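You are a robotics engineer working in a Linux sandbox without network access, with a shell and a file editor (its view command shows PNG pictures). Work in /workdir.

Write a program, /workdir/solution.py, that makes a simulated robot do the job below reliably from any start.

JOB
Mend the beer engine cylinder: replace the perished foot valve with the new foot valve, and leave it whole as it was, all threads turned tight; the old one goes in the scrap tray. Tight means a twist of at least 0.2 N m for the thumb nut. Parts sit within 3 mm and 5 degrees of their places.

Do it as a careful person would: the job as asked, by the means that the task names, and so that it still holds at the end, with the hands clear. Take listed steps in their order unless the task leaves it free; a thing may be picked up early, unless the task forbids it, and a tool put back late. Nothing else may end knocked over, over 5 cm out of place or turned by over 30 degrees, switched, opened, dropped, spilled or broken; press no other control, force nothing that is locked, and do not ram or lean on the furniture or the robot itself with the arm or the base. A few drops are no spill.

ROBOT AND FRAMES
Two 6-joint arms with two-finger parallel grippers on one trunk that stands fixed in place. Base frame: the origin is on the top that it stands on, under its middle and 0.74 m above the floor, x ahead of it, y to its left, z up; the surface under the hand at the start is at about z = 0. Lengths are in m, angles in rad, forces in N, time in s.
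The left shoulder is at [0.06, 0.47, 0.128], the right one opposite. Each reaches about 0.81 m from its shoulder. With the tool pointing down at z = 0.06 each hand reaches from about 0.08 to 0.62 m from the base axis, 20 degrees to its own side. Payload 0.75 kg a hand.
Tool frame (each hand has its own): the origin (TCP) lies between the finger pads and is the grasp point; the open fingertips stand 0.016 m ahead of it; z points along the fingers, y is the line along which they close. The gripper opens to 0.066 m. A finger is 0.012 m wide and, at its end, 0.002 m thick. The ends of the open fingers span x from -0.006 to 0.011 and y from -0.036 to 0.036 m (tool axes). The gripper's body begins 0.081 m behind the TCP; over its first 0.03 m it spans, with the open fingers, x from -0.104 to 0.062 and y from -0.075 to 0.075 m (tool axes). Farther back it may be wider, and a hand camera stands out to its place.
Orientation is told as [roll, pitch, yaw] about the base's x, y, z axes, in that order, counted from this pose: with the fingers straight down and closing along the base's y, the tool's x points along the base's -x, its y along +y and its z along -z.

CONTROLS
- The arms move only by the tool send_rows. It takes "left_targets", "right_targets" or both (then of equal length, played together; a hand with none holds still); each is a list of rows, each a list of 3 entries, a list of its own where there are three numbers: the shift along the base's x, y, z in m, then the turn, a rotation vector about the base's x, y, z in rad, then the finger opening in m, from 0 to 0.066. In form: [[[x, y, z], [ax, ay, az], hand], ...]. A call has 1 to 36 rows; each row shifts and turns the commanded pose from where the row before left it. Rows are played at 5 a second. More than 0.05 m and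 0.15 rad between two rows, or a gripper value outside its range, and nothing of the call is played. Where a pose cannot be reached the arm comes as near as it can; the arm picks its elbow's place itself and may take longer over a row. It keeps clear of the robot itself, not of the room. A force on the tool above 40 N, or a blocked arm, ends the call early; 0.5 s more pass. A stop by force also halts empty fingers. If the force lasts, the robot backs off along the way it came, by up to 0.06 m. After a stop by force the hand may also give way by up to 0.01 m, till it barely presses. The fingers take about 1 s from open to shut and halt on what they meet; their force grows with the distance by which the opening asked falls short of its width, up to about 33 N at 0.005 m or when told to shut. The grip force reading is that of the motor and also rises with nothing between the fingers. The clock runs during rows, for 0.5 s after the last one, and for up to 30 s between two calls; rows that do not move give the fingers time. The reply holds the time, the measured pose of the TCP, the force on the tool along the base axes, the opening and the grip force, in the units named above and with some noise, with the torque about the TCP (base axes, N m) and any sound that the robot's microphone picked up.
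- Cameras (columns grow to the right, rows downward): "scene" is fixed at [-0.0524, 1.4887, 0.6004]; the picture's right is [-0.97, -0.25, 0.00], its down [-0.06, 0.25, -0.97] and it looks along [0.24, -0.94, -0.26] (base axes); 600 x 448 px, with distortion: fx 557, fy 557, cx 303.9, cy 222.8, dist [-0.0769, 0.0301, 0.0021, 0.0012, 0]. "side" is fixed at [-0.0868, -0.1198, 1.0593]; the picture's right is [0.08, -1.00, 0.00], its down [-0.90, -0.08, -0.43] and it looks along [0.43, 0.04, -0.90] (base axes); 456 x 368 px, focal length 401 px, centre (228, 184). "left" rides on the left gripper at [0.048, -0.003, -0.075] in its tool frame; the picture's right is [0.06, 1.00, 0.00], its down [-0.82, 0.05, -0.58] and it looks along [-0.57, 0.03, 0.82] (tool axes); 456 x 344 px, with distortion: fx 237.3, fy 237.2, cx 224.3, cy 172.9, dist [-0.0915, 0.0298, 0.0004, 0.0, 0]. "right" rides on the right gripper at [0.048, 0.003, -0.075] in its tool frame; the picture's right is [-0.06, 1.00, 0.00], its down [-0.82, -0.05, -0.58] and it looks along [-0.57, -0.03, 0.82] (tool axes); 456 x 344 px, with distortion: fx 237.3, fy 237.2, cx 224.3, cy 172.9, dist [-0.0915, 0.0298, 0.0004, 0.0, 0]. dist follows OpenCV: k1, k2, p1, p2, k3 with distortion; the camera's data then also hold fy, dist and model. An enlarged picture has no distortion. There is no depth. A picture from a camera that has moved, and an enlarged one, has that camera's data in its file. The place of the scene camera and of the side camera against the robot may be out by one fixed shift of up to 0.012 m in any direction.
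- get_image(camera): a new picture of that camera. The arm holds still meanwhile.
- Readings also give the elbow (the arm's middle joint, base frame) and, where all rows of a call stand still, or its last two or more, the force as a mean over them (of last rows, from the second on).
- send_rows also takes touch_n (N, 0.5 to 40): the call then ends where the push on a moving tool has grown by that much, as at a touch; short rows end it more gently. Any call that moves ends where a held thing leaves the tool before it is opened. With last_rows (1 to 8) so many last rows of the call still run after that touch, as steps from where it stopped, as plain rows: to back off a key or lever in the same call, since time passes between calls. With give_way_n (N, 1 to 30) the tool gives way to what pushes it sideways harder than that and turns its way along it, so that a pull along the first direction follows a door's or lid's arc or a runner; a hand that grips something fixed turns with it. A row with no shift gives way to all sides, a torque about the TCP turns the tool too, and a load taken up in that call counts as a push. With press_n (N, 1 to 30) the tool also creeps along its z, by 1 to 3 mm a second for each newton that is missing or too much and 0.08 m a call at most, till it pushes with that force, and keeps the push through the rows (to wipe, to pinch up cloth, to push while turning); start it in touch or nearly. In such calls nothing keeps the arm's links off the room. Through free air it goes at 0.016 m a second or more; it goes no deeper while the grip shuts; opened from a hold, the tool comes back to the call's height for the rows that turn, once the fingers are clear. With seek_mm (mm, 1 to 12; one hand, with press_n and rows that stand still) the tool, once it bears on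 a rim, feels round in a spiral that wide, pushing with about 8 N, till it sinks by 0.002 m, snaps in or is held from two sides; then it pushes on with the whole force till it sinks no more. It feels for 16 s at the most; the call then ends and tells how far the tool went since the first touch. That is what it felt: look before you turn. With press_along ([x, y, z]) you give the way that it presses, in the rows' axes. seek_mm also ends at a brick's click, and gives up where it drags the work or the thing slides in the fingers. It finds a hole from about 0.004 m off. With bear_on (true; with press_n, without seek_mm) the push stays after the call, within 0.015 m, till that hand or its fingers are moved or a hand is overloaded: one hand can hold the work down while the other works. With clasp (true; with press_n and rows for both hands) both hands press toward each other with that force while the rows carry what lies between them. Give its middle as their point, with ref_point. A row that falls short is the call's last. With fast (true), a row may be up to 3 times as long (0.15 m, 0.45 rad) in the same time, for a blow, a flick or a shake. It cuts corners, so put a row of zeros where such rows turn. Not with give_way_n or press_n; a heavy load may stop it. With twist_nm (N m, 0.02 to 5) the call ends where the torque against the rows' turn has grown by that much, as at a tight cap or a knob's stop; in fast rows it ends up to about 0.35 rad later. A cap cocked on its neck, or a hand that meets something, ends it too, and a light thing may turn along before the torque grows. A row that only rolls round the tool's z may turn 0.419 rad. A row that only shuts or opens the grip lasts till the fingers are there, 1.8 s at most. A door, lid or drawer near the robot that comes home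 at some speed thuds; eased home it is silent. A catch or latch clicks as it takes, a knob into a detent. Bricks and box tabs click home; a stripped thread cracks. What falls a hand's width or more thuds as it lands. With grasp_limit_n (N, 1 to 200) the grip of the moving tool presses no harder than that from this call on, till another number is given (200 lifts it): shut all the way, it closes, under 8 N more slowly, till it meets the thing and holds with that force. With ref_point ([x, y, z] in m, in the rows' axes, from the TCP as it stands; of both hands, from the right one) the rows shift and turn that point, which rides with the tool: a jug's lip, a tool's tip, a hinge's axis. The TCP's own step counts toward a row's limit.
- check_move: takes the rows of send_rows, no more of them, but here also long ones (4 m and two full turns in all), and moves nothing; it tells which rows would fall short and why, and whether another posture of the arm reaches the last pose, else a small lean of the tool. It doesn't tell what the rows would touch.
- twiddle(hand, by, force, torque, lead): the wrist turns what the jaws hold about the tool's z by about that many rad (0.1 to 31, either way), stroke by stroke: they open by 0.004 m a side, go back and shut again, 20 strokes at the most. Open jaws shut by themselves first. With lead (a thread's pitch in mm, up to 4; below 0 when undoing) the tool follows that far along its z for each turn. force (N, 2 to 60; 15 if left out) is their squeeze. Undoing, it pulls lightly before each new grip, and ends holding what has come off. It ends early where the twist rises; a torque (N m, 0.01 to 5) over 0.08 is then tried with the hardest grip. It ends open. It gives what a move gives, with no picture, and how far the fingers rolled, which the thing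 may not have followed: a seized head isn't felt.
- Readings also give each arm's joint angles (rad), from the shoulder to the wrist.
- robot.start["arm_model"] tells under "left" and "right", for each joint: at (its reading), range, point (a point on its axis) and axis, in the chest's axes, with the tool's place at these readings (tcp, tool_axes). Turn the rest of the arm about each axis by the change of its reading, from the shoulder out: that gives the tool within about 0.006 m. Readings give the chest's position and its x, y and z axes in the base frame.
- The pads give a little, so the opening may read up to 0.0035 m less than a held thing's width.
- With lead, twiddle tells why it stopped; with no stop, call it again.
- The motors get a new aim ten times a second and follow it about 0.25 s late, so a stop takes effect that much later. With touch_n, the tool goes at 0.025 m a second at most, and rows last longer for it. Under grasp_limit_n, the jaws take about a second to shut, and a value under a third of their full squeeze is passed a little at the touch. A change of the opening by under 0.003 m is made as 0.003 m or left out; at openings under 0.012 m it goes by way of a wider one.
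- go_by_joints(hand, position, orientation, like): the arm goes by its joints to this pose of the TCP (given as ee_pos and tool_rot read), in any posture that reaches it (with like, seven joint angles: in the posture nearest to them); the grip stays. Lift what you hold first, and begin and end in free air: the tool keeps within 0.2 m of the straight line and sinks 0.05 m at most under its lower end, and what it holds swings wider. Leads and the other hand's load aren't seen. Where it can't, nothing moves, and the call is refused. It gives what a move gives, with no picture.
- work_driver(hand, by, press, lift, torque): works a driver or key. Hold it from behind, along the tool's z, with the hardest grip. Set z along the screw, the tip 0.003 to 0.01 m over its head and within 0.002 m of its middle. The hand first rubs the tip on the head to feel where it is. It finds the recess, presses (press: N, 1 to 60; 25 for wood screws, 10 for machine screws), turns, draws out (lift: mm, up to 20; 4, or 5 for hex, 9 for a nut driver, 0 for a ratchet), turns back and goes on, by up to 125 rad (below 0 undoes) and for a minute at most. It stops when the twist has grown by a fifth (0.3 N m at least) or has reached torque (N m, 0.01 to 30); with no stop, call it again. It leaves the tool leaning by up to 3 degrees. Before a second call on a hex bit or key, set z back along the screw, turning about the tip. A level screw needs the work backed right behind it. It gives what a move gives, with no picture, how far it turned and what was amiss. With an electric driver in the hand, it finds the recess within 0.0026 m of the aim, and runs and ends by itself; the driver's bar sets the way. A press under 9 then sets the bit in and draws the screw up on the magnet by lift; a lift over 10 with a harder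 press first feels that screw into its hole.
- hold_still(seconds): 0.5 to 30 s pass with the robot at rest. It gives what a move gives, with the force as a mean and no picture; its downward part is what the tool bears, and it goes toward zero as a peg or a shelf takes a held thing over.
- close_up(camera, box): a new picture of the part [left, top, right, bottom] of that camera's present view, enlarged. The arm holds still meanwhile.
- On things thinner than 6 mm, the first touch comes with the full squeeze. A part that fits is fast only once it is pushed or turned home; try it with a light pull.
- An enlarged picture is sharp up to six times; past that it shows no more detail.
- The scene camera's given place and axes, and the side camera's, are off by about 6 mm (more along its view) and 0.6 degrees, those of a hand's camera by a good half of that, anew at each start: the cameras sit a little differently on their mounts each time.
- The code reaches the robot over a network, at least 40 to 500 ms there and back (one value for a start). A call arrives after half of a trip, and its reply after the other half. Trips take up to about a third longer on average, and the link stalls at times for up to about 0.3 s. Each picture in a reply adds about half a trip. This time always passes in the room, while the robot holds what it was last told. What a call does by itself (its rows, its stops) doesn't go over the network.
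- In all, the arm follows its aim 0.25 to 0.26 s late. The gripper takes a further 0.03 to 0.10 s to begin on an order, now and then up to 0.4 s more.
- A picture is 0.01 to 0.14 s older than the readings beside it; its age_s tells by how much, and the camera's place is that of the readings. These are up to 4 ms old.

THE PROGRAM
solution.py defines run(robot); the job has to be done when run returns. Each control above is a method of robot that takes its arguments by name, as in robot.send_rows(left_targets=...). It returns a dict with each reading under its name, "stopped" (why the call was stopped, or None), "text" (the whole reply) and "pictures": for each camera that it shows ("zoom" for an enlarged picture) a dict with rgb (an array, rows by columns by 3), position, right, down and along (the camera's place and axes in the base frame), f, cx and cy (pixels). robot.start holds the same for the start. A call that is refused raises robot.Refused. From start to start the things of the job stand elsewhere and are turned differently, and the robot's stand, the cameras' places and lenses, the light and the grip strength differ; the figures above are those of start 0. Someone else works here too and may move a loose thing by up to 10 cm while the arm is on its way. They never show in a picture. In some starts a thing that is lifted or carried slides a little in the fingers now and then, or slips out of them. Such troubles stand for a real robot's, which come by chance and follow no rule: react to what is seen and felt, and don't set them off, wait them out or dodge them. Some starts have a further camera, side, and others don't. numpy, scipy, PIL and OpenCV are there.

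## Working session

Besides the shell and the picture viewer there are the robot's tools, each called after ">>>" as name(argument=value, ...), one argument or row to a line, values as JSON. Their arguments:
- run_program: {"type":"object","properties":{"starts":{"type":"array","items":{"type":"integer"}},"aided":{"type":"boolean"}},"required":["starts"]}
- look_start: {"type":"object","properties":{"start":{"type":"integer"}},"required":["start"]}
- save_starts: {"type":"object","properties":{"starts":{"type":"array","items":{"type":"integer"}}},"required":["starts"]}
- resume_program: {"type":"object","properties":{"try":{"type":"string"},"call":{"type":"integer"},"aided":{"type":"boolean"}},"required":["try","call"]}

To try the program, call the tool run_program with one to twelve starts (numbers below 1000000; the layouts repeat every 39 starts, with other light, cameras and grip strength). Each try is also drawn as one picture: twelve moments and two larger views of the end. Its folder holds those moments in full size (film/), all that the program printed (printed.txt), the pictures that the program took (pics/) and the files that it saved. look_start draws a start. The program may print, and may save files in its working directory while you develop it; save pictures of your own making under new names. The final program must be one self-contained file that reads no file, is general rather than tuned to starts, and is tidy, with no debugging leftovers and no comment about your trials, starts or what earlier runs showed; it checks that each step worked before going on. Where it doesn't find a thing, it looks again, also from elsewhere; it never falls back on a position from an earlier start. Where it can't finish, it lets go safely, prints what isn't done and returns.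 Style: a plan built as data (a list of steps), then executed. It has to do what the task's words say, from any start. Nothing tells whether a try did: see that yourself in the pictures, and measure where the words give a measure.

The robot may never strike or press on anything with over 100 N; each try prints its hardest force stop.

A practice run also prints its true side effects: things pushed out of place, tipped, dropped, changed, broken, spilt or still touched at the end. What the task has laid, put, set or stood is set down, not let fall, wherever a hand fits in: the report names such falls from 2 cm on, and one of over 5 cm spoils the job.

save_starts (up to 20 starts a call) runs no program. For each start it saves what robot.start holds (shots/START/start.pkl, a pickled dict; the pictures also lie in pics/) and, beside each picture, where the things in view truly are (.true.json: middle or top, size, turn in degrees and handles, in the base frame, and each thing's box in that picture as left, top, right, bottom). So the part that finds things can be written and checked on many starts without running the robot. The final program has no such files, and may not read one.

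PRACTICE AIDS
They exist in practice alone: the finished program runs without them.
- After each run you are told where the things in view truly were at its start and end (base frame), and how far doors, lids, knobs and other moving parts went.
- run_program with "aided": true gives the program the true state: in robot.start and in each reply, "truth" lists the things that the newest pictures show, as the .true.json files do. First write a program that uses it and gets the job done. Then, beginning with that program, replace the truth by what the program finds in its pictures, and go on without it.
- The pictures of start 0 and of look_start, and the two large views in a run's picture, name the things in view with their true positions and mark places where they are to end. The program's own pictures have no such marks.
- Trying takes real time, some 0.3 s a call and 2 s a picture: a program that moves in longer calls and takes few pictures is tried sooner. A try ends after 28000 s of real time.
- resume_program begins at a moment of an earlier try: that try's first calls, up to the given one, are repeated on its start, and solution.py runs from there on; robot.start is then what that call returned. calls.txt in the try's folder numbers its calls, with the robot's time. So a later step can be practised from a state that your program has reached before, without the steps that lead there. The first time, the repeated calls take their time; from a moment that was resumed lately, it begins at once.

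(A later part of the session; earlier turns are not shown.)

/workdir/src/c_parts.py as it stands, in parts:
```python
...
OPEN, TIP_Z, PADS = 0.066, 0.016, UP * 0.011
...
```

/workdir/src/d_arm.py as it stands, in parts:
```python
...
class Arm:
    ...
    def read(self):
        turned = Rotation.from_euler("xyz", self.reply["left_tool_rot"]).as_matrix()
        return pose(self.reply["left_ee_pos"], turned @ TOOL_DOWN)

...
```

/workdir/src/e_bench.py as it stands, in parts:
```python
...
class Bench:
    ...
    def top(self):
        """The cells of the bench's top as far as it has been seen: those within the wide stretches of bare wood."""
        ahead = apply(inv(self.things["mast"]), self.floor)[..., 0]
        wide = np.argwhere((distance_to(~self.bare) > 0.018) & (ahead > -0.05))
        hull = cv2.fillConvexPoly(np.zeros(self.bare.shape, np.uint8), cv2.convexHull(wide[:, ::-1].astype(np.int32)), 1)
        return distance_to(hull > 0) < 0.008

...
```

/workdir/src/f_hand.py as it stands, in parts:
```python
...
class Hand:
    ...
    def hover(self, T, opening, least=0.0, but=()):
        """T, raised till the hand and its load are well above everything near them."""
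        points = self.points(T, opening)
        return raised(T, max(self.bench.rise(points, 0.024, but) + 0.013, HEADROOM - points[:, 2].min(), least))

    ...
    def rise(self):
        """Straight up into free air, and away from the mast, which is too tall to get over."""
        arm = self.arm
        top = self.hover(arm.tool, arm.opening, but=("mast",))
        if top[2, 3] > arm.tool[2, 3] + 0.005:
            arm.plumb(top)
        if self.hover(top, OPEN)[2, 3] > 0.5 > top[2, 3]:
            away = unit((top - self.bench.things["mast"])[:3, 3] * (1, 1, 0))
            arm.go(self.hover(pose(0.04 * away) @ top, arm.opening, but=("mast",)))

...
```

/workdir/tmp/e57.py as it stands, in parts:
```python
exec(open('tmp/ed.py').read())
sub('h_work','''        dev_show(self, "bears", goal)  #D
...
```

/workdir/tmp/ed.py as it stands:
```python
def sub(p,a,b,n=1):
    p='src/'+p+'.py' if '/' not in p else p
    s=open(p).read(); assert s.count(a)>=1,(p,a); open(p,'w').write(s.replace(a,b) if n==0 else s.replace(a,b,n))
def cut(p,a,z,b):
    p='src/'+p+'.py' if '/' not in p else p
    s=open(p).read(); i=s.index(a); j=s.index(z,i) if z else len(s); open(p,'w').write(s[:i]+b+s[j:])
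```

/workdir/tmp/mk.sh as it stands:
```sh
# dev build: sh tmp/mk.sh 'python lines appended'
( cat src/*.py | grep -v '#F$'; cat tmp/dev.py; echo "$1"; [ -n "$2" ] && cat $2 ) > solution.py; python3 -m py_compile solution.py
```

View /workdir/tmp/m.png

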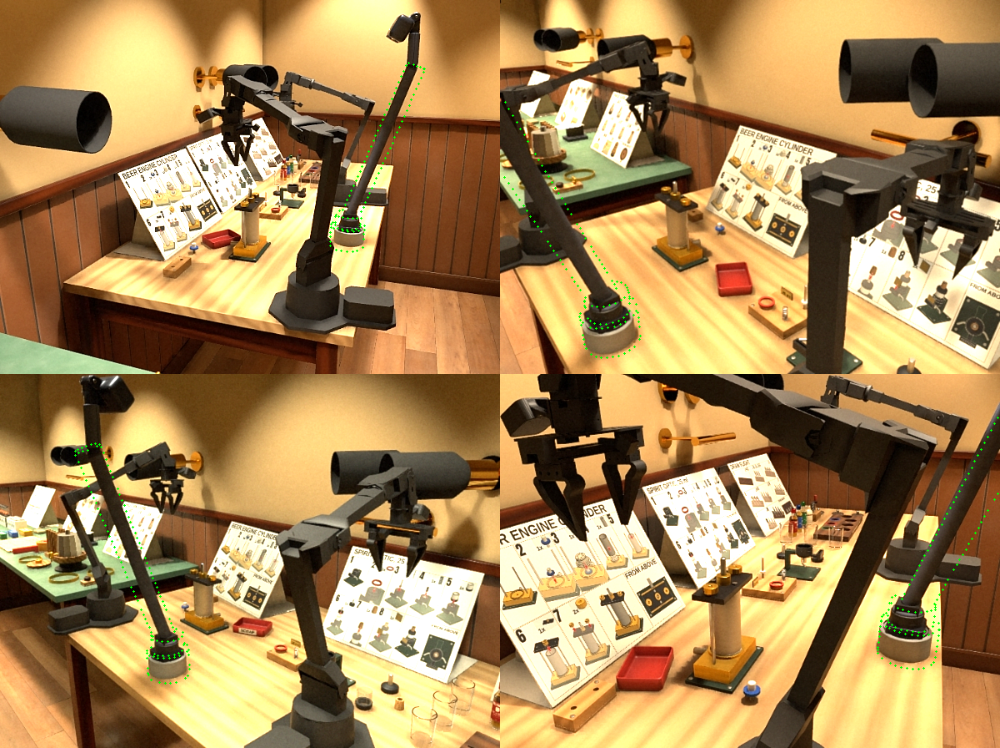

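```bash
cd /workdir && cat > tmp/e58.py <<'EOF'
exec(open('tmp/ed.py').read())
sub('f_hand','''        if self.hover(top, OPEN)[2, 3] > 0.5 > top[2, 3]:
''','''        if self.hover(top, OPEN)[2, 3] > self.hover(top, OPEN, but=("mast",))[2, 3] + 0.12:
''')
EOF
python3 tmp/e58.py; sh tmp/mk.sh 'LAST=99'; rm -rf runs/059_* runs/06[0-4]_*; df -h /workdir | tail -1
```

```text
/dev/vda        252G  5.9G   76G   8% /
```

>>> run_program(
  starts=[447,451,452,453,454,455,456,457,458,459,460,461],
)

```text
start 447: the program ran to its end; ended at 1020 s after 799 calls; force stops 0; side effects: none; picture: runs/073_start447/film.png
truly, at the start (base frame, m): foot valve middle [0.212, 0.326, 0.017], turned -70.0 degrees; valve cage middle [0.221, 0.187, 0.047], turned -85.0 degrees; steel barrel middle [0.221, 0.187, 0.097], turned -85.0 degrees; piston middle [0.221, 0.187, 0.136], turned -85.0 degrees; top cover middle [0.221, 0.187, 0.165], turned -85.0 degrees; thumb nut middle [0.217, 0.237, 0.172], turned -85.0 degrees; thumb nut middle [0.225, 0.138, 0.172], turned -85.0 degrees; scrap tray top [0.313, -0.046, 0.004], turned -95.0 degrees; tasting glass middle [0.335, -0.611, 0.035], turned 95.0 degrees; tasting glass middle [0.247, -0.618, 0.035], turned 95.0 degrees; tasting glass middle [0.422, -0.604, 0.035], turned 95.0 degrees; red miniature middle [0.428, -0.689, 0.053], turned -85.0 degrees; leaflet middle [0.538, 0.194, 0.133], turned -82.0 degrees; valve spindle middle [0.328, -0.205, 0.043], turned 95.0 degrees; coil spring middle [0.271, -0.21, 0.037], turned 95.0 degrees; leaflet middle [0.581, -0.305, 0.133], turned -85.0 degrees
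truly, at the end (base frame, m): foot valve middle [0.222, 0.188, 0.035], turned -85.0 degrees; valve cage middle [0.22, 0.187, 0.047], turned -85.0 degrees; steel barrel middle [0.22, 0.188, 0.097], turned -85.0 degrees; piston middle [0.221, 0.188, 0.136], turned -85.0 degrees; top cover middle [0.22, 0.187, 0.165], turned -85.0 degrees; thumb nut middle [0.217, 0.237, 0.172], turned 40.0 degrees; thumb nut middle [0.225, 0.138, 0.172], turned -21.0 degrees; perished foot valve middle [0.312, -0.048, 0.021], turned -39.0 degrees; scrap tray top [0.314, -0.047, 0.004], turned -95.0 degrees; tasting glass middle [0.335, -0.611, 0.035], turned 95.0 degrees; tasting glass middle [0.247, -0.618, 0.035], turned 95.0 degrees; tasting glass middle [0.422, -0.604, 0.035], turned 95.0 degrees; red miniature middle [0.428, -0.689, 0.053], turned -85.0 degrees; valve spindle middle [0.328, -0.205, 0.043], turned 95.0 degrees; coil spring middle [0.271, -0.21, 0.037], turned 95.0 degrees; leaflet middle [0.538, 0.194, 0.133], turned -82.0 degrees
Trouble while trying to run the left nut down: the fingers did not get the left nut
The cylinder is whole again with its new valve, and the old one is in the scrap tray.

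start 451: the program ran to its end; ended at 1303 s after 801 calls; force stops 0; side effects: none; picture: runs/073_start451/film.png
truly, at the start (base frame, m): foot valve middle [0.263, 0.333, 0.017], turned -117.0 degrees; valve cage middle [0.241, 0.198, 0.047], turned -87.0 degrees; steel barrel middle [0.241, 0.198, 0.097], turned -87.0 degrees; piston middle [0.241, 0.198, 0.136], turned -87.0 degrees; top cover middle [0.241, 0.198, 0.165], turned -87.0 degrees; thumb nut middle [0.238, 0.248, 0.172], turned -87.0 degrees; thumb nut middle [0.243, 0.149, 0.172], turned -87.0 degrees; scrap tray top [0.31, -0.014, 0.004], turned -70.0 degrees; tasting glass middle [0.324, -0.604, 0.035], turned 93.0 degrees; tasting glass middle [0.236, -0.608, 0.035], turned 93.0 degrees; tasting glass middle [0.412, -0.6, 0.035], turned 93.0 degrees; red miniature middle [0.415, -0.685, 0.053], turned -87.0 degrees; valve spindle middle [0.333, -0.198, 0.043], turned 93.0 degrees; coil spring middle [0.275, -0.2, 0.037], turned 93.0 degrees; leaflet middle [0.582, -0.307, 0.133], turned -87.0 degrees; blue miniature middle [0.418, -0.751, 0.053], turned -87.0 degrees
truly, at the end (base frame, m): foot valve middle [0.24, 0.199, 0.035], turned -115.0 degrees; valve cage middle [0.239, 0.199, 0.047], turned -87.0 degrees; steel barrel middle [0.24, 0.199, 0.097], turned -88.0 degrees; piston middle [0.241, 0.199, 0.136], turned -88.0 degrees; top cover middle [0.24, 0.199, 0.165], turned -87.0 degrees; thumb nut middle [0.238, 0.248, 0.172], turned 71.0 degrees; thumb nut middle [0.243, 0.149, 0.172], turned -60.0 degrees; perished foot valve middle [0.309, -0.015, 0.021], turned -96.0 degrees; scrap tray top [0.311, -0.015, 0.004], turned -70.0 degrees; tasting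 glass middle [0.324, -0.604, 0.035], turned 93.0 degrees; tasting glass middle [0.236, -0.608, 0.035], turned 93.0 degrees; tasting glass middle [0.412, -0.6, 0.035], turned 93.0 degrees; red miniature middle [0.415, -0.685, 0.053], turned -87.0 degrees; valve spindle middle [0.333, -0.198, 0.043], turned 93.0 degrees; coil spring middle [0.275, -0.2, 0.037], turned 93.0 degrees; leaflet middle [0.582, -0.307, 0.133], turned -87.0 degrees
The cylinder is whole again with its new valve, and the old one is in the scrap tray.

start 452: the program ran to its end; ended at 1063 s after 801 calls; force stops 0; side effects: none; picture: runs/073_start452/film.png
truly, at the start (base frame, m): foot valve middle [0.365, 0.06, 0.017], turned -163.0 degrees; valve cage middle [0.285, 0.215, 0.047], turned -94.0 degrees; steel barrel middle [0.285, 0.215, 0.097], turned -94.0 degrees; piston middle [0.285, 0.215, 0.136], turned -94.0 degrees; top cover middle [0.285, 0.215, 0.165], turned -94.0 degrees; thumb nut middle [0.288, 0.265, 0.172], turned -94.0 degrees; thumb nut middle [0.281, 0.165, 0.172], turned -94.0 degrees; scrap tray top [0.416, 0.221, 0.004], turned 131.0 degrees; tasting glass middle [0.276, -0.592, 0.035], turned 86.0 degrees; tasting glass middle [0.364, -0.598, 0.035], turned 86.0 degrees; tasting glass middle [0.188, -0.585, 0.035], turned 86.0 degrees; red miniature middle [0.357, -0.683, 0.053], turned -94.0 degrees; scrap tray middle [0.416, 0.221, 0.013], turned 131.0 degrees; leaflet middle [0.566, -0.326, 0.133], turned -94.0 degrees; valve spindle middle [0.332, -0.19, 0.043], turned 86.0 degrees; blue miniature middle [0.352, -0.748, 0.053], turned -94.0 degrees
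truly, at the end (base frame, m): foot valve middle [0.285, 0.215, 0.035], turned -164.0 degrees; valve cage middle [0.284, 0.215, 0.047], turned -94.0 degrees; steel barrel middle [0.284, 0.215, 0.097], turned -37.0 degrees; piston middle [0.285, 0.215, 0.136], turned -94.0 degrees; top cover middle [0.285, 0.216, 0.165], turned -94.0 degrees; thumb nut middle [0.288, 0.265, 0.172], turned -28.0 degrees; thumb nut middle [0.281, 0.165, 0.172], turned -46.0 degrees; perished foot valve middle [0.416, 0.219, 0.021], turned -69.0 degrees; scrap tray top [0.416, 0.22, 0.004], turned 131.0 degrees; tasting glass middle [0.276, -0.592, 0.035], turned 86.0 degrees; tasting glass middle [0.364, -0.598, 0.035], turned 86.0 degrees; tasting glass middle [0.188, -0.585, 0.035], turned 86.0 degrees; red miniature middle [0.357, -0.683, 0.053], turned -94.0 degrees; scrap tray middle [0.416, 0.22, 0.013], turned 131.0 degrees; leaflet middle [0.566, -0.326, 0.133], turned -94.0 degrees; valve spindle middle [0.332, -0.19, 0.043], turned 86.0 degrees
Trouble while trying to put back the barrel: the arm was stopped (stopped in row 3 (left hand): the held thing left the tool; the commanded pose is now the measured one)
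The cylinder is whole again with its new valve, and the old one is in the scrap tray.

start 453: the program ran to its end; ended at 1119 s after 754 calls; force stops 0; side effects: none; picture: runs/073_start453/film.png
truly, at the start (base frame, m): foot valve middle [0.417, 0.269, 0.017], turned 38.0 degrees; valve cage middle [0.303, 0.187, 0.047], turned -91.0 degrees; steel barrel middle [0.303, 0.187, 0.097], turned -91.0 degrees; piston middle [0.303, 0.187, 0.136], turned -91.0 degrees; top cover middle [0.303, 0.187, 0.165], turned -91.0 degrees; thumb nut middle [0.304, 0.237, 0.172], turned -91.0 degrees; thumb nut middle [0.302, 0.137, 0.172], turned -91.0 degrees; scrap tray top [0.396, 0.037, 0.004], turned 170.0 degrees; tasting glass middle [0.334, -0.619, 0.035], turned 89.0 degrees; tasting glass middle [0.246, -0.617, 0.035], turned 89.0 degrees; tasting glass middle [0.422, -0.621, 0.035], turned 89.0 degrees; coil spring middle [0.312, -0.213, 0.037], turned 89.0 degrees; red miniature middle [0.419, -0.706, 0.053], turned -91.0 degrees; valve spindle middle [0.37, -0.214, 0.043], turned 89.0 degrees; leaflet middle [0.611, -0.34, 0.133], turned -91.0 degrees; blue miniature middle [0.418, -0.772, 0.053], turned -91.0 degrees
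truly, at the end (base frame, m): foot valve middle [0.303, 0.187, 0.035], turned 38.0 degrees; valve cage middle [0.303, 0.188, 0.047], turned -91.0 degrees; steel barrel middle [0.303, 0.189, 0.097], turned -91.0 degrees; piston middle [0.303, 0.188, 0.136], turned -91.0 degrees; top cover middle [0.303, 0.188, 0.165], turned -92.0 degrees; thumb nut middle [0.304, 0.237, 0.172], turned 46.0 degrees; thumb nut middle [0.302, 0.137, 0.172], turned 144.0 degrees; perished foot valve middle [0.396, 0.038, 0.021], turned -85.0 degrees; scrap tray top [0.396, 0.037, 0.004], turned 170.0 degrees; tasting glass middle [0.334, -0.619, 0.035], turned 89.0 degrees; tasting glass middle [0.246, -0.617, 0.035], turned 89.0 degrees; tasting glass middle [0.422, -0.621, 0.035], turned 89.0 degrees; coil spring middle [0.312, -0.213, 0.037], turned 89.0 degrees; red miniature middle [0.419, -0.706, 0.053], turned -91.0 degrees; valve spindle middle [0.37, -0.214, 0.043], turned 89.0 degrees; leaflet middle [0.611, -0.34, 0.133], turned -91.0 degrees
The cylinder is whole again with its new valve, and the old one is in the scrap tray.

start 454: the program ran to its end; ended at 1165 s after 753 calls; force stops 0; side effects: none; picture: runs/073_start454/film.png
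truly, at the start (base frame, m): foot valve middle [0.055, 0.124, 0.017], turned -80.0 degrees; valve cage middle [0.219, 0.177, 0.047], turned -87.0 degrees; steel barrel middle [0.219, 0.177, 0.097], turned -87.0 degrees; piston middle [0.219, 0.177, 0.136], turned -87.0 degrees; top cover middle [0.219, 0.177, 0.165], turned -87.0 degrees; thumb nut middle [0.217, 0.227, 0.172], turned -87.0 degrees; thumb nut middle [0.221, 0.127, 0.172], turned -87.0 degrees; scrap tray top [0.364, -0.011, 0.004], turned -77.0 degrees; tasting glass middle [0.302, -0.625, 0.035], turned 93.0 degrees; tasting glass middle [0.39, -0.621, 0.035], turned 93.0 degrees; tasting glass middle [0.214, -0.629, 0.035], turned 93.0 degrees; red miniature middle [0.393, -0.706, 0.053], turned -87.0 degrees; leaflet middle [0.56, -0.328, 0.133], turned -87.0 degrees; valve spindle middle [0.311, -0.219, 0.043], turned 93.0 degrees; coil spring middle [0.253, -0.222, 0.037], turned 93.0 degrees; leaflet middle [0.519, 0.189, 0.133], turned -88.0 degrees
truly, at the end (base frame, m): foot valve middle [0.219, 0.177, 0.035], turned -80.0 degrees; valve cage middle [0.219, 0.177, 0.047], turned -88.0 degrees; steel barrel middle [0.219, 0.178, 0.097], turned -87.0 degrees; piston middle [0.218, 0.178, 0.136], turned -88.0 degrees; top cover middle [0.219, 0.178, 0.165], turned -88.0 degrees; thumb nut middle [0.217, 0.227, 0.172], turned 48.0 degrees; thumb nut middle [0.221, 0.127, 0.172], turned 30.0 degrees; perished foot valve middle [0.366, -0.012, 0.021], turned -92.0 degrees; scrap tray top [0.364, -0.011, 0.004], turned -77.0 degrees; tasting glass middle [0.302, -0.625, 0.035], turned 93.0 degrees; tasting glass middle [0.39, -0.621, 0.035], turned 93.0 degrees; tasting glass middle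 [0.214, -0.629, 0.035], turned 93.0 degrees; red miniature middle [0.393, -0.706, 0.053], turned -87.0 degrees; leaflet middle [0.56, -0.328, 0.133], turned -87.0 degrees; valve spindle middle [0.311, -0.219, 0.043], turned 93.0 degrees; leaflet middle [0.519, 0.189, 0.133], turned -88.0 degrees
The cylinder is whole again with its new valve, and the old one is in the scrap tray.

start 455: the program ran to its end; ended at 1580 s after 1059 calls; force stops 0; side effects: none; picture: runs/073_start455/film.png
truly, at the start (base frame, m): foot valve middle [0.197, 0.189, 0.017], turned -139.0 degrees; valve cage middle [0.311, 0.172, 0.047], turned -96.0 degrees; steel barrel middle [0.311, 0.172, 0.097], turned -96.0 degrees; piston middle [0.311, 0.172, 0.136], turned -96.0 degrees; top cover middle [0.311, 0.172, 0.165], turned -96.0 degrees; thumb nut middle [0.316, 0.222, 0.172], turned -96.0 degrees; thumb nut middle [0.305, 0.123, 0.172], turned -96.0 degrees; scrap tray top [0.435, 0.222, 0.004], turned -170.0 degrees; tasting glass middle [0.269, -0.633, 0.035], turned 84.0 degrees; tasting glass middle [0.356, -0.643, 0.035], turned 84.0 degrees; tasting glass middle [0.181, -0.623, 0.035], turned 84.0 degrees; leaflet middle [0.57, -0.38, 0.133], turned -96.0 degrees; valve spindle middle [0.341, -0.234, 0.043], turned 84.0 degrees; scrap tray middle [0.435, 0.222, 0.013], turned -170.0 degrees; coil spring middle [0.283, -0.227, 0.037], turned 84.0 degrees; red miniature middle [0.346, -0.727, 0.053], turned -96.0 degrees
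truly, at the end (base frame, m): foot valve middle [0.311, 0.172, 0.035], turned -33.0 degrees; valve cage middle [0.31, 0.173, 0.047], turned -96.0 degrees; steel barrel middle [0.31, 0.173, 0.097], turned -96.0 degrees; piston middle [0.311, 0.173, 0.136], turned -95.0 degrees; top cover middle [0.311, 0.172, 0.165], turned -97.0 degrees; thumb nut middle [0.316, 0.222, 0.172], turned -101.0 degrees; thumb nut middle [0.305, 0.123, 0.172], turned -3.0 degrees; perished foot valve middle [0.435, 0.221, 0.021], turned -67.0 degrees; scrap tray top [0.435, 0.222, 0.004], turned -170.0 degrees; tasting glass middle [0.269, -0.633, 0.035], turned 84.0 degrees; tasting glass middle [0.356, -0.643, 0.035], turned 84.0 degrees; tasting glass middle [0.181, -0.623, 0.035], turned 84.0 degrees; leaflet middle [0.57, -0.38, 0.133], turned -96.0 degrees; valve spindle middle [0.341, -0.234, 0.043], turned 84.0 degrees; coil spring middle [0.283, -0.227, 0.037], turned 84.0 degrees; scrap tray middle [0.435, 0.222, 0.013], turned -170.0 degrees
Trouble while trying to run the left nut down: the arm was stopped (stopped in row 9 (left hand): the held thing left the tool; the commanded pose is now the measured one)
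Trouble while trying to run the right nut down: the hand has no room at the right nut
Trouble while trying to tighten the nuts: the arm was stopped (stopped in row 17 (left hand): the held thing left the tool; the commanded pose is now the measured one)
Trouble while trying to tighten the nuts: the arm was stopped (stopped in row 17 (left hand): the held thing left the tool; the commanded pose is now the measured one)
Trouble while trying to tighten the nuts: the arm was stopped (stopped in row 23 (left hand): the held thing left the tool; the commanded pose is now the measured one)
Trouble while trying to tighten the nuts: the arm was stopped (stopped in row 17 (left hand): the held thing left the tool; the commanded pose is now the measured one)
The cylinder is whole again with its new valve, and the old one is in the scrap tray.

start 456: the program ran to its end; ended at 1084 s after 826 calls; force stops 0; side effects: none; picture: runs/073_start456/film.png
truly, at the start (base frame, m): foot valve middle [0.453, 0.148, 0.017], turned 60.0 degrees; valve cage middle [0.329, 0.123, 0.047], turned -95.0 degrees; steel barrel middle [0.329, 0.123, 0.097], turned -95.0 degrees; piston middle [0.329, 0.123, 0.136], turned -95.0 degrees; top cover middle [0.329, 0.123, 0.165], turned -95.0 degrees; thumb nut middle [0.334, 0.173, 0.172], turned -95.0 degrees; thumb nut middle [0.324, 0.074, 0.172], turned -95.0 degrees; scrap tray top [0.415, -0.048, 0.004], turned 80.0 degrees; valve spindle middle [0.367, -0.282, 0.043], turned 85.0 degrees; coil spring middle [0.309, -0.276, 0.037], turned 85.0 degrees; tasting glass middle [0.302, -0.683, 0.035], turned 85.0 degrees; tasting glass middle [0.215, -0.674, 0.035], turned 85.0 degrees; tasting glass middle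 [0.39, -0.691, 0.035], turned 85.0 degrees; leaflet middle [0.598, -0.424, 0.133], turned -95.0 degrees; sealing ring middle [0.314, -0.219, 0.033], turned 85.0 degrees; measure badge middle [0.372, -0.226, 0.022], turned -95.0 degrees
truly, at the end (base frame, m): foot valve middle [0.328, 0.124, 0.035], turned 61.0 degrees; valve cage middle [0.328, 0.124, 0.047], turned -95.0 degrees; steel barrel middle [0.327, 0.124, 0.097], turned -90.0 degrees; piston middle [0.328, 0.124, 0.136], turned -95.0 degrees; top cover middle [0.328, 0.124, 0.165], turned -95.0 degrees; thumb nut middle [0.334, 0.173, 0.172], turned 7.0 degrees; thumb nut middle [0.324, 0.074, 0.172], turned -77.0 degrees; perished foot valve middle [0.41, -0.042, 0.016], turned -77.0 degrees; scrap tray top [0.416, -0.049, 0.004], turned 80.0 degrees; valve spindle middle [0.367, -0.282, 0.043], turned 85.0 degrees; coil spring middle [0.309, -0.276, 0.037], turned 85.0 degrees; tasting glass middle [0.302, -0.683, 0.035], turned 85.0 degrees; tasting glass middle [0.215, -0.674, 0.035], turned 85.0 degrees; tasting glass middle [0.39, -0.691, 0.035], turned 85.0 degrees; leaflet middle [0.598, -0.424, 0.133], turned -95.0 degrees; sealing ring middle [0.314, -0.219, 0.033], turned 85.0 degrees
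The cylinder is whole again with its new valve, and the old one is in the scrap tray.

start 457: the program ran to its end; ended at 1339 s after 775 calls; force stops 0; side effects: none; picture: runs/073_start457/film.png
truly, at the start (base frame, m): foot valve middle [0.328, 0.345, 0.017], turned -142.0 degrees; valve cage middle [0.266, 0.186, 0.047], turned -89.0 degrees; steel barrel middle [0.266, 0.186, 0.097], turned -89.0 degrees; piston middle [0.266, 0.186, 0.136], turned -89.0 degrees; top cover middle [0.266, 0.186, 0.165], turned -89.0 degrees; thumb nut middle [0.266, 0.236, 0.172], turned -89.0 degrees; thumb nut middle [0.267, 0.136, 0.172], turned -89.0 degrees; scrap tray top [0.409, 0.114, 0.004], turned -71.0 degrees; tasting glass middle [0.324, -0.619, 0.035], turned 91.0 degrees; tasting glass middle [0.236, -0.62, 0.035], turned 91.0 degrees; tasting glass middle [0.412, -0.618, 0.035], turned 91.0 degrees; red miniature middle [0.412, -0.703, 0.053], turned -89.0 degrees; valve spindle middle [0.346, -0.213, 0.043], turned 91.0 degrees; coil spring middle [0.288, -0.214, 0.037], turned 91.0 degrees; leaflet middle [0.591, -0.331, 0.133], turned -89.0 degrees; blue miniature middle [0.413, -0.769, 0.053], turned -89.0 degrees
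truly, at the end (base frame, m): foot valve middle [0.267, 0.186, 0.035], turned -136.0 degrees; valve cage middle [0.266, 0.185, 0.047], turned -89.0 degrees; steel barrel middle [0.266, 0.186, 0.097], turned -89.0 degrees; piston middle [0.266, 0.186, 0.136], turned -89.0 degrees; top cover middle [0.267, 0.186, 0.165], turned -89.0 degrees; thumb nut middle [0.266, 0.236, 0.172], turned -64.0 degrees; thumb nut middle [0.267, 0.136, 0.172], turned -23.0 degrees; perished foot valve middle [0.411, 0.113, 0.021], turned -79.0 degrees; scrap tray top [0.409, 0.114, 0.004], turned -71.0 degrees; tasting glass middle [0.324, -0.619, 0.035], turned 91.0 degrees; tasting glass middle [0.236, -0.62, 0.035], turned 91.0 degrees; tasting glass middle [0.412, -0.618, 0.035], turned 91.0 degrees; red miniature middle [0.412, -0.703, 0.053], turned -89.0 degrees; valve spindle middle [0.346, -0.213, 0.043], turned 91.0 degrees; coil spring middle [0.288, -0.214, 0.037], turned 91.0 degrees; leaflet middle [0.591, -0.331, 0.133], turned -89.0 degrees
The cylinder is whole again with its new valve, and the old one is in the scrap tray.

start 458: the program ran to its end; ended at 1146 s after 854 calls; force stops 0; side effects: none; picture: runs/073_start458/film.png
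truly, at the start (base frame, m): foot valve middle [0.506, 0.175, 0.017], turned 126.0 degrees; valve cage middle [0.338, 0.147, 0.047], turned -97.0 degrees; steel barrel middle [0.338, 0.147, 0.097], turned -97.0 degrees; piston middle [0.338, 0.147, 0.136], turned -97.0 degrees; top cover middle [0.338, 0.147, 0.165], turned -97.0 degrees; thumb nut middle [0.344, 0.197, 0.172], turned -97.0 degrees; thumb nut middle [0.332, 0.098, 0.172], turned -97.0 degrees; scrap tray top [0.356, -0.058, 0.004], turned -120.0 degrees; leaflet middle [0.592, -0.407, 0.133], turned -97.0 degrees; tasting glass middle [0.376, -0.668, 0.035], turned 83.0 degrees; valve spindle middle [0.364, -0.259, 0.043], turned 83.0 degrees; tasting glass middle [0.289, -0.657, 0.035], turned 83.0 degrees; tasting glass middle [0.201, -0.647, 0.035], turned 83.0 degrees; measure badge middle [0.371, -0.203, 0.022], turned -97.0 degrees; sealing ring middle [0.314, -0.194, 0.033], turned 83.0 degrees; scrap tray middle [0.356, -0.058, 0.013], turned -120.0 degrees
truly, at the end (base frame, m): foot valve middle [0.337, 0.147, 0.035], turned 82.0 degrees; valve cage middle [0.338, 0.147, 0.047], turned -97.0 degrees; steel barrel middle [0.338, 0.148, 0.097], turned -97.0 degrees; piston middle [0.338, 0.148, 0.136], turned -97.0 degrees; top cover middle [0.338, 0.148, 0.165], turned -97.0 degrees; thumb nut middle [0.344, 0.197, 0.172], turned 83.0 degrees; thumb nut middle [0.332, 0.098, 0.172], turned -78.0 degrees; perished foot valve middle [0.346, -0.05, 0.016], turned -45.0 degrees; scrap tray top [0.358, -0.055, 0.004], turned -119.0 degrees; leaflet middle [0.592, -0.407, 0.133], turned -97.0 degrees; tasting glass middle [0.376, -0.668, 0.035], turned 83.0 degrees; valve spindle middle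 [0.364, -0.259, 0.043], turned 83.0 degrees; tasting glass middle [0.289, -0.657, 0.035], turned 83.0 degrees; tasting glass middle [0.201, -0.647, 0.035], turned 83.0 degrees; measure badge middle [0.371, -0.203, 0.022], turned -97.0 degrees; sealing ring middle [0.314, -0.194, 0.033], turned 83.0 degrees
The cylinder is whole again with its new valve, and the old one is in the scrap tray.

start 459: the program ran to its end; ended at 1047 s after 784 calls; force stops 0; side effects: none; picture: runs/073_start459/film.png
truly, at the start (base frame, m): foot valve middle [0.311, 0.119, 0.017], turned -21.0 degrees; valve cage middle [0.204, 0.173, 0.047], turned -84.0 degrees; steel barrel middle [0.204, 0.173, 0.097], turned -84.0 degrees; piston middle [0.204, 0.173, 0.136], turned -84.0 degrees; top cover middle [0.204, 0.173, 0.165], turned -84.0 degrees; thumb nut middle [0.2, 0.223, 0.172], turned -84.0 degrees; thumb nut middle [0.209, 0.124, 0.172], turned -84.0 degrees; scrap tray top [0.251, -0.043, 0.004], turned -122.0 degrees; tasting glass middle [0.33, -0.623, 0.035], turned 96.0 degrees; tasting glass middle [0.243, -0.632, 0.035], turned 96.0 degrees; tasting glass middle [0.418, -0.615, 0.035], turned 96.0 degrees; leaflet middle [0.524, 0.171, 0.133], turned -84.0 degrees; valve spindle middle [0.318, -0.218, 0.043], turned 96.0 degrees; red miniature middle [0.425, -0.699, 0.053], turned -84.0 degrees; coil spring middle [0.26, -0.223, 0.037], turned 96.0 degrees; leaflet middle [0.572, -0.313, 0.133], turned -84.0 degrees
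truly, at the end (base frame, m): foot valve middle [0.204, 0.174, 0.035], turned -20.0 degrees; valve cage middle [0.204, 0.174, 0.047], turned -85.0 degrees; steel barrel middle [0.204, 0.174, 0.097], turned -84.0 degrees; piston middle [0.204, 0.174, 0.136], turned -85.0 degrees; top cover middle [0.205, 0.174, 0.165], turned -85.0 degrees; thumb nut middle [0.2, 0.223, 0.172], turned -41.0 degrees; thumb nut middle [0.209, 0.124, 0.172], turned 123.0 degrees; perished foot valve middle [0.25, -0.045, 0.021], turned -104.0 degrees; scrap tray top [0.251, -0.043, 0.004], turned -122.0 degrees; tasting glass middle [0.33, -0.623, 0.035], turned 96.0 degrees; tasting glass middle [0.243, -0.632, 0.035], turned 96.0 degrees; tasting glass middle [0.418, -0.615, 0.035], turned 96.0 degrees; valve spindle middle [0.318, -0.218, 0.043], turned 96.0 degrees; red miniature middle [0.425, -0.699, 0.053], turned -84.0 degrees; coil spring middle [0.26, -0.223, 0.037], turned 96.0 degrees; leaflet middle [0.572, -0.313, 0.133], turned -84.0 degrees
Trouble while trying to tighten the nuts: the arm was stopped (stopped in row 14 (left hand): the held thing left the tool; the commanded pose is now the measured one)
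The cylinder is whole again with its new valve, and the old one is in the scrap tray.

start 460: the program ran to its end; ended at 1020 s after 762 calls; force stops 0; side effects: none; picture: runs/073_start460/film.png
truly, at the start (base frame, m): foot valve middle [0.315, 0.052, 0.017], turned 6.0 degrees; steel barrel middle [0.282, 0.214, 0.097], turned -83.0 degrees; piston middle [0.282, 0.214, 0.136], turned -83.0 degrees; top cover middle [0.282, 0.214, 0.165], turned -83.0 degrees; thumb nut middle [0.276, 0.263, 0.172], turned -83.0 degrees; thumb nut middle [0.288, 0.164, 0.172], turned -83.0 degrees; scrap tray top [0.465, 0.013, 0.004], turned -116.0 degrees; tasting glass middle [0.337, -0.59, 0.035], turned 97.0 degrees; tasting glass middle [0.424, -0.58, 0.035], turned 97.0 degrees; leaflet middle [0.583, 0.33, 0.133], turned -87.0 degrees; tasting glass middle [0.512, -0.57, 0.035], turned 97.0 degrees; coil spring middle [0.346, -0.181, 0.037], turned 97.0 degrees; valve spindle middle [0.403, -0.175, 0.043], turned 97.0 degrees
truly, at the end (base frame, m): foot valve middle [0.282, 0.215, 0.035], turned 7.0 degrees; valve cage middle [0.282, 0.214, 0.047], turned -83.0 degrees; steel barrel middle [0.282, 0.215, 0.097], turned -82.0 degrees; piston middle [0.282, 0.215, 0.136], turned -83.0 degrees; top cover middle [0.282, 0.215, 0.165], turned -83.0 degrees; thumb nut middle [0.276, 0.263, 0.172], turned -6.0 degrees; thumb nut middle [0.288, 0.164, 0.172], turned 38.0 degrees; perished foot valve middle [0.453, 0.03, 0.018], turned -157.0 degrees; scrap tray top [0.465, 0.013, 0.004], turned -116.0 degrees; tasting glass middle [0.337, -0.59, 0.035], turned 97.0 degrees; tasting glass middle [0.424, -0.58, 0.035], turned 97.0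 degrees; tasting glass middle [0.512, -0.57, 0.035], turned 97.0 degrees; leaflet middle [0.583, 0.33, 0.133], turned -87.0 degrees; coil spring middle [0.346, -0.181, 0.037], turned 97.0 degrees; valve spindle middle [0.403, -0.175, 0.043], turned 97.0 degrees
The cylinder is whole again with its new valve, and the old one is in the scrap tray.

start 461: the program ran to its end; ended at 1220 s after 899 calls; force stops 0; side effects: none; picture: runs/073_start461/film.png
truly, at the start (base frame, m): foot valve middle [0.416, 0.128, 0.017], turned -167.0 degrees; valve cage middle [0.294, 0.166, 0.047], turned -96.0 degrees; steel barrel middle [0.294, 0.166, 0.097], turned -96.0 degrees; piston middle [0.294, 0.166, 0.136], turned -96.0 degrees; top cover middle [0.294, 0.166, 0.165], turned -96.0 degrees; thumb nut middle [0.299, 0.216, 0.172], turned -96.0 degrees; thumb nut middle [0.289, 0.117, 0.172], turned -96.0 degrees; scrap tray top [0.385, 0.007, 0.004], turned -128.0 degrees; leaflet middle [0.561, -0.382, 0.133], turned -96.0 degrees; tasting glass middle [0.352, -0.648, 0.035], turned 84.0 degrees; tasting glass middle [0.264, -0.64, 0.035], turned 84.0 degrees; valve spindle middle [0.33, -0.239, 0.043], turned 84.0 degrees; red miniature middle [0.342, -0.733, 0.053], turned -96.0 degrees; coil spring middle [0.272, -0.233, 0.037], turned 84.0 degrees; tasting glass middle [0.176, -0.631, 0.035], turned 84.0 degrees; measure badge middle [0.336, -0.183, 0.022], turned -96.0 degrees
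truly, at the end (base frame, m): foot valve middle [0.294, 0.167, 0.035], turned -165.0 degrees; valve cage middle [0.294, 0.166, 0.047], turned -96.0 degrees; steel barrel middle [0.294, 0.167, 0.097], turned -98.0 degrees; piston middle [0.294, 0.168, 0.136], turned -95.0 degrees; top cover middle [0.294, 0.167, 0.165], turned -96.0 degrees; thumb nut middle [0.299, 0.216, 0.172], turned -145.0 degrees; thumb nut middle [0.289, 0.117, 0.172], turned -121.0 degrees; perished foot valve middle [0.39, 0.002, 0.021], turned -29.0 degrees; scrap tray top [0.385, 0.007, 0.004], turned -128.0 degrees; leaflet middle [0.561, -0.382, 0.133], turned -96.0 degrees; tasting glass middle [0.352, -0.648, 0.035], turned 84.0 degrees; tasting glass middle [0.264, -0.64, 0.035], turned 84.0 degrees; valve spindle middle [0.33, -0.239, 0.043], turned 84.0 degrees; red miniature middle [0.342, -0.733, 0.053], turned -96.0 degrees; coil spring middle [0.272, -0.233, 0.037], turned 84.0 degrees; tasting glass middle [0.176, -0.631, 0.035], turned 84.0 degrees
Trouble while trying to take off the left nut: the arm was stopped (stopped in row 21 (left hand): the held thing left the tool; the commanded pose is now the measured one)
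The cylinder is whole again with its new valve, and the old one is in the scrap tray.
```

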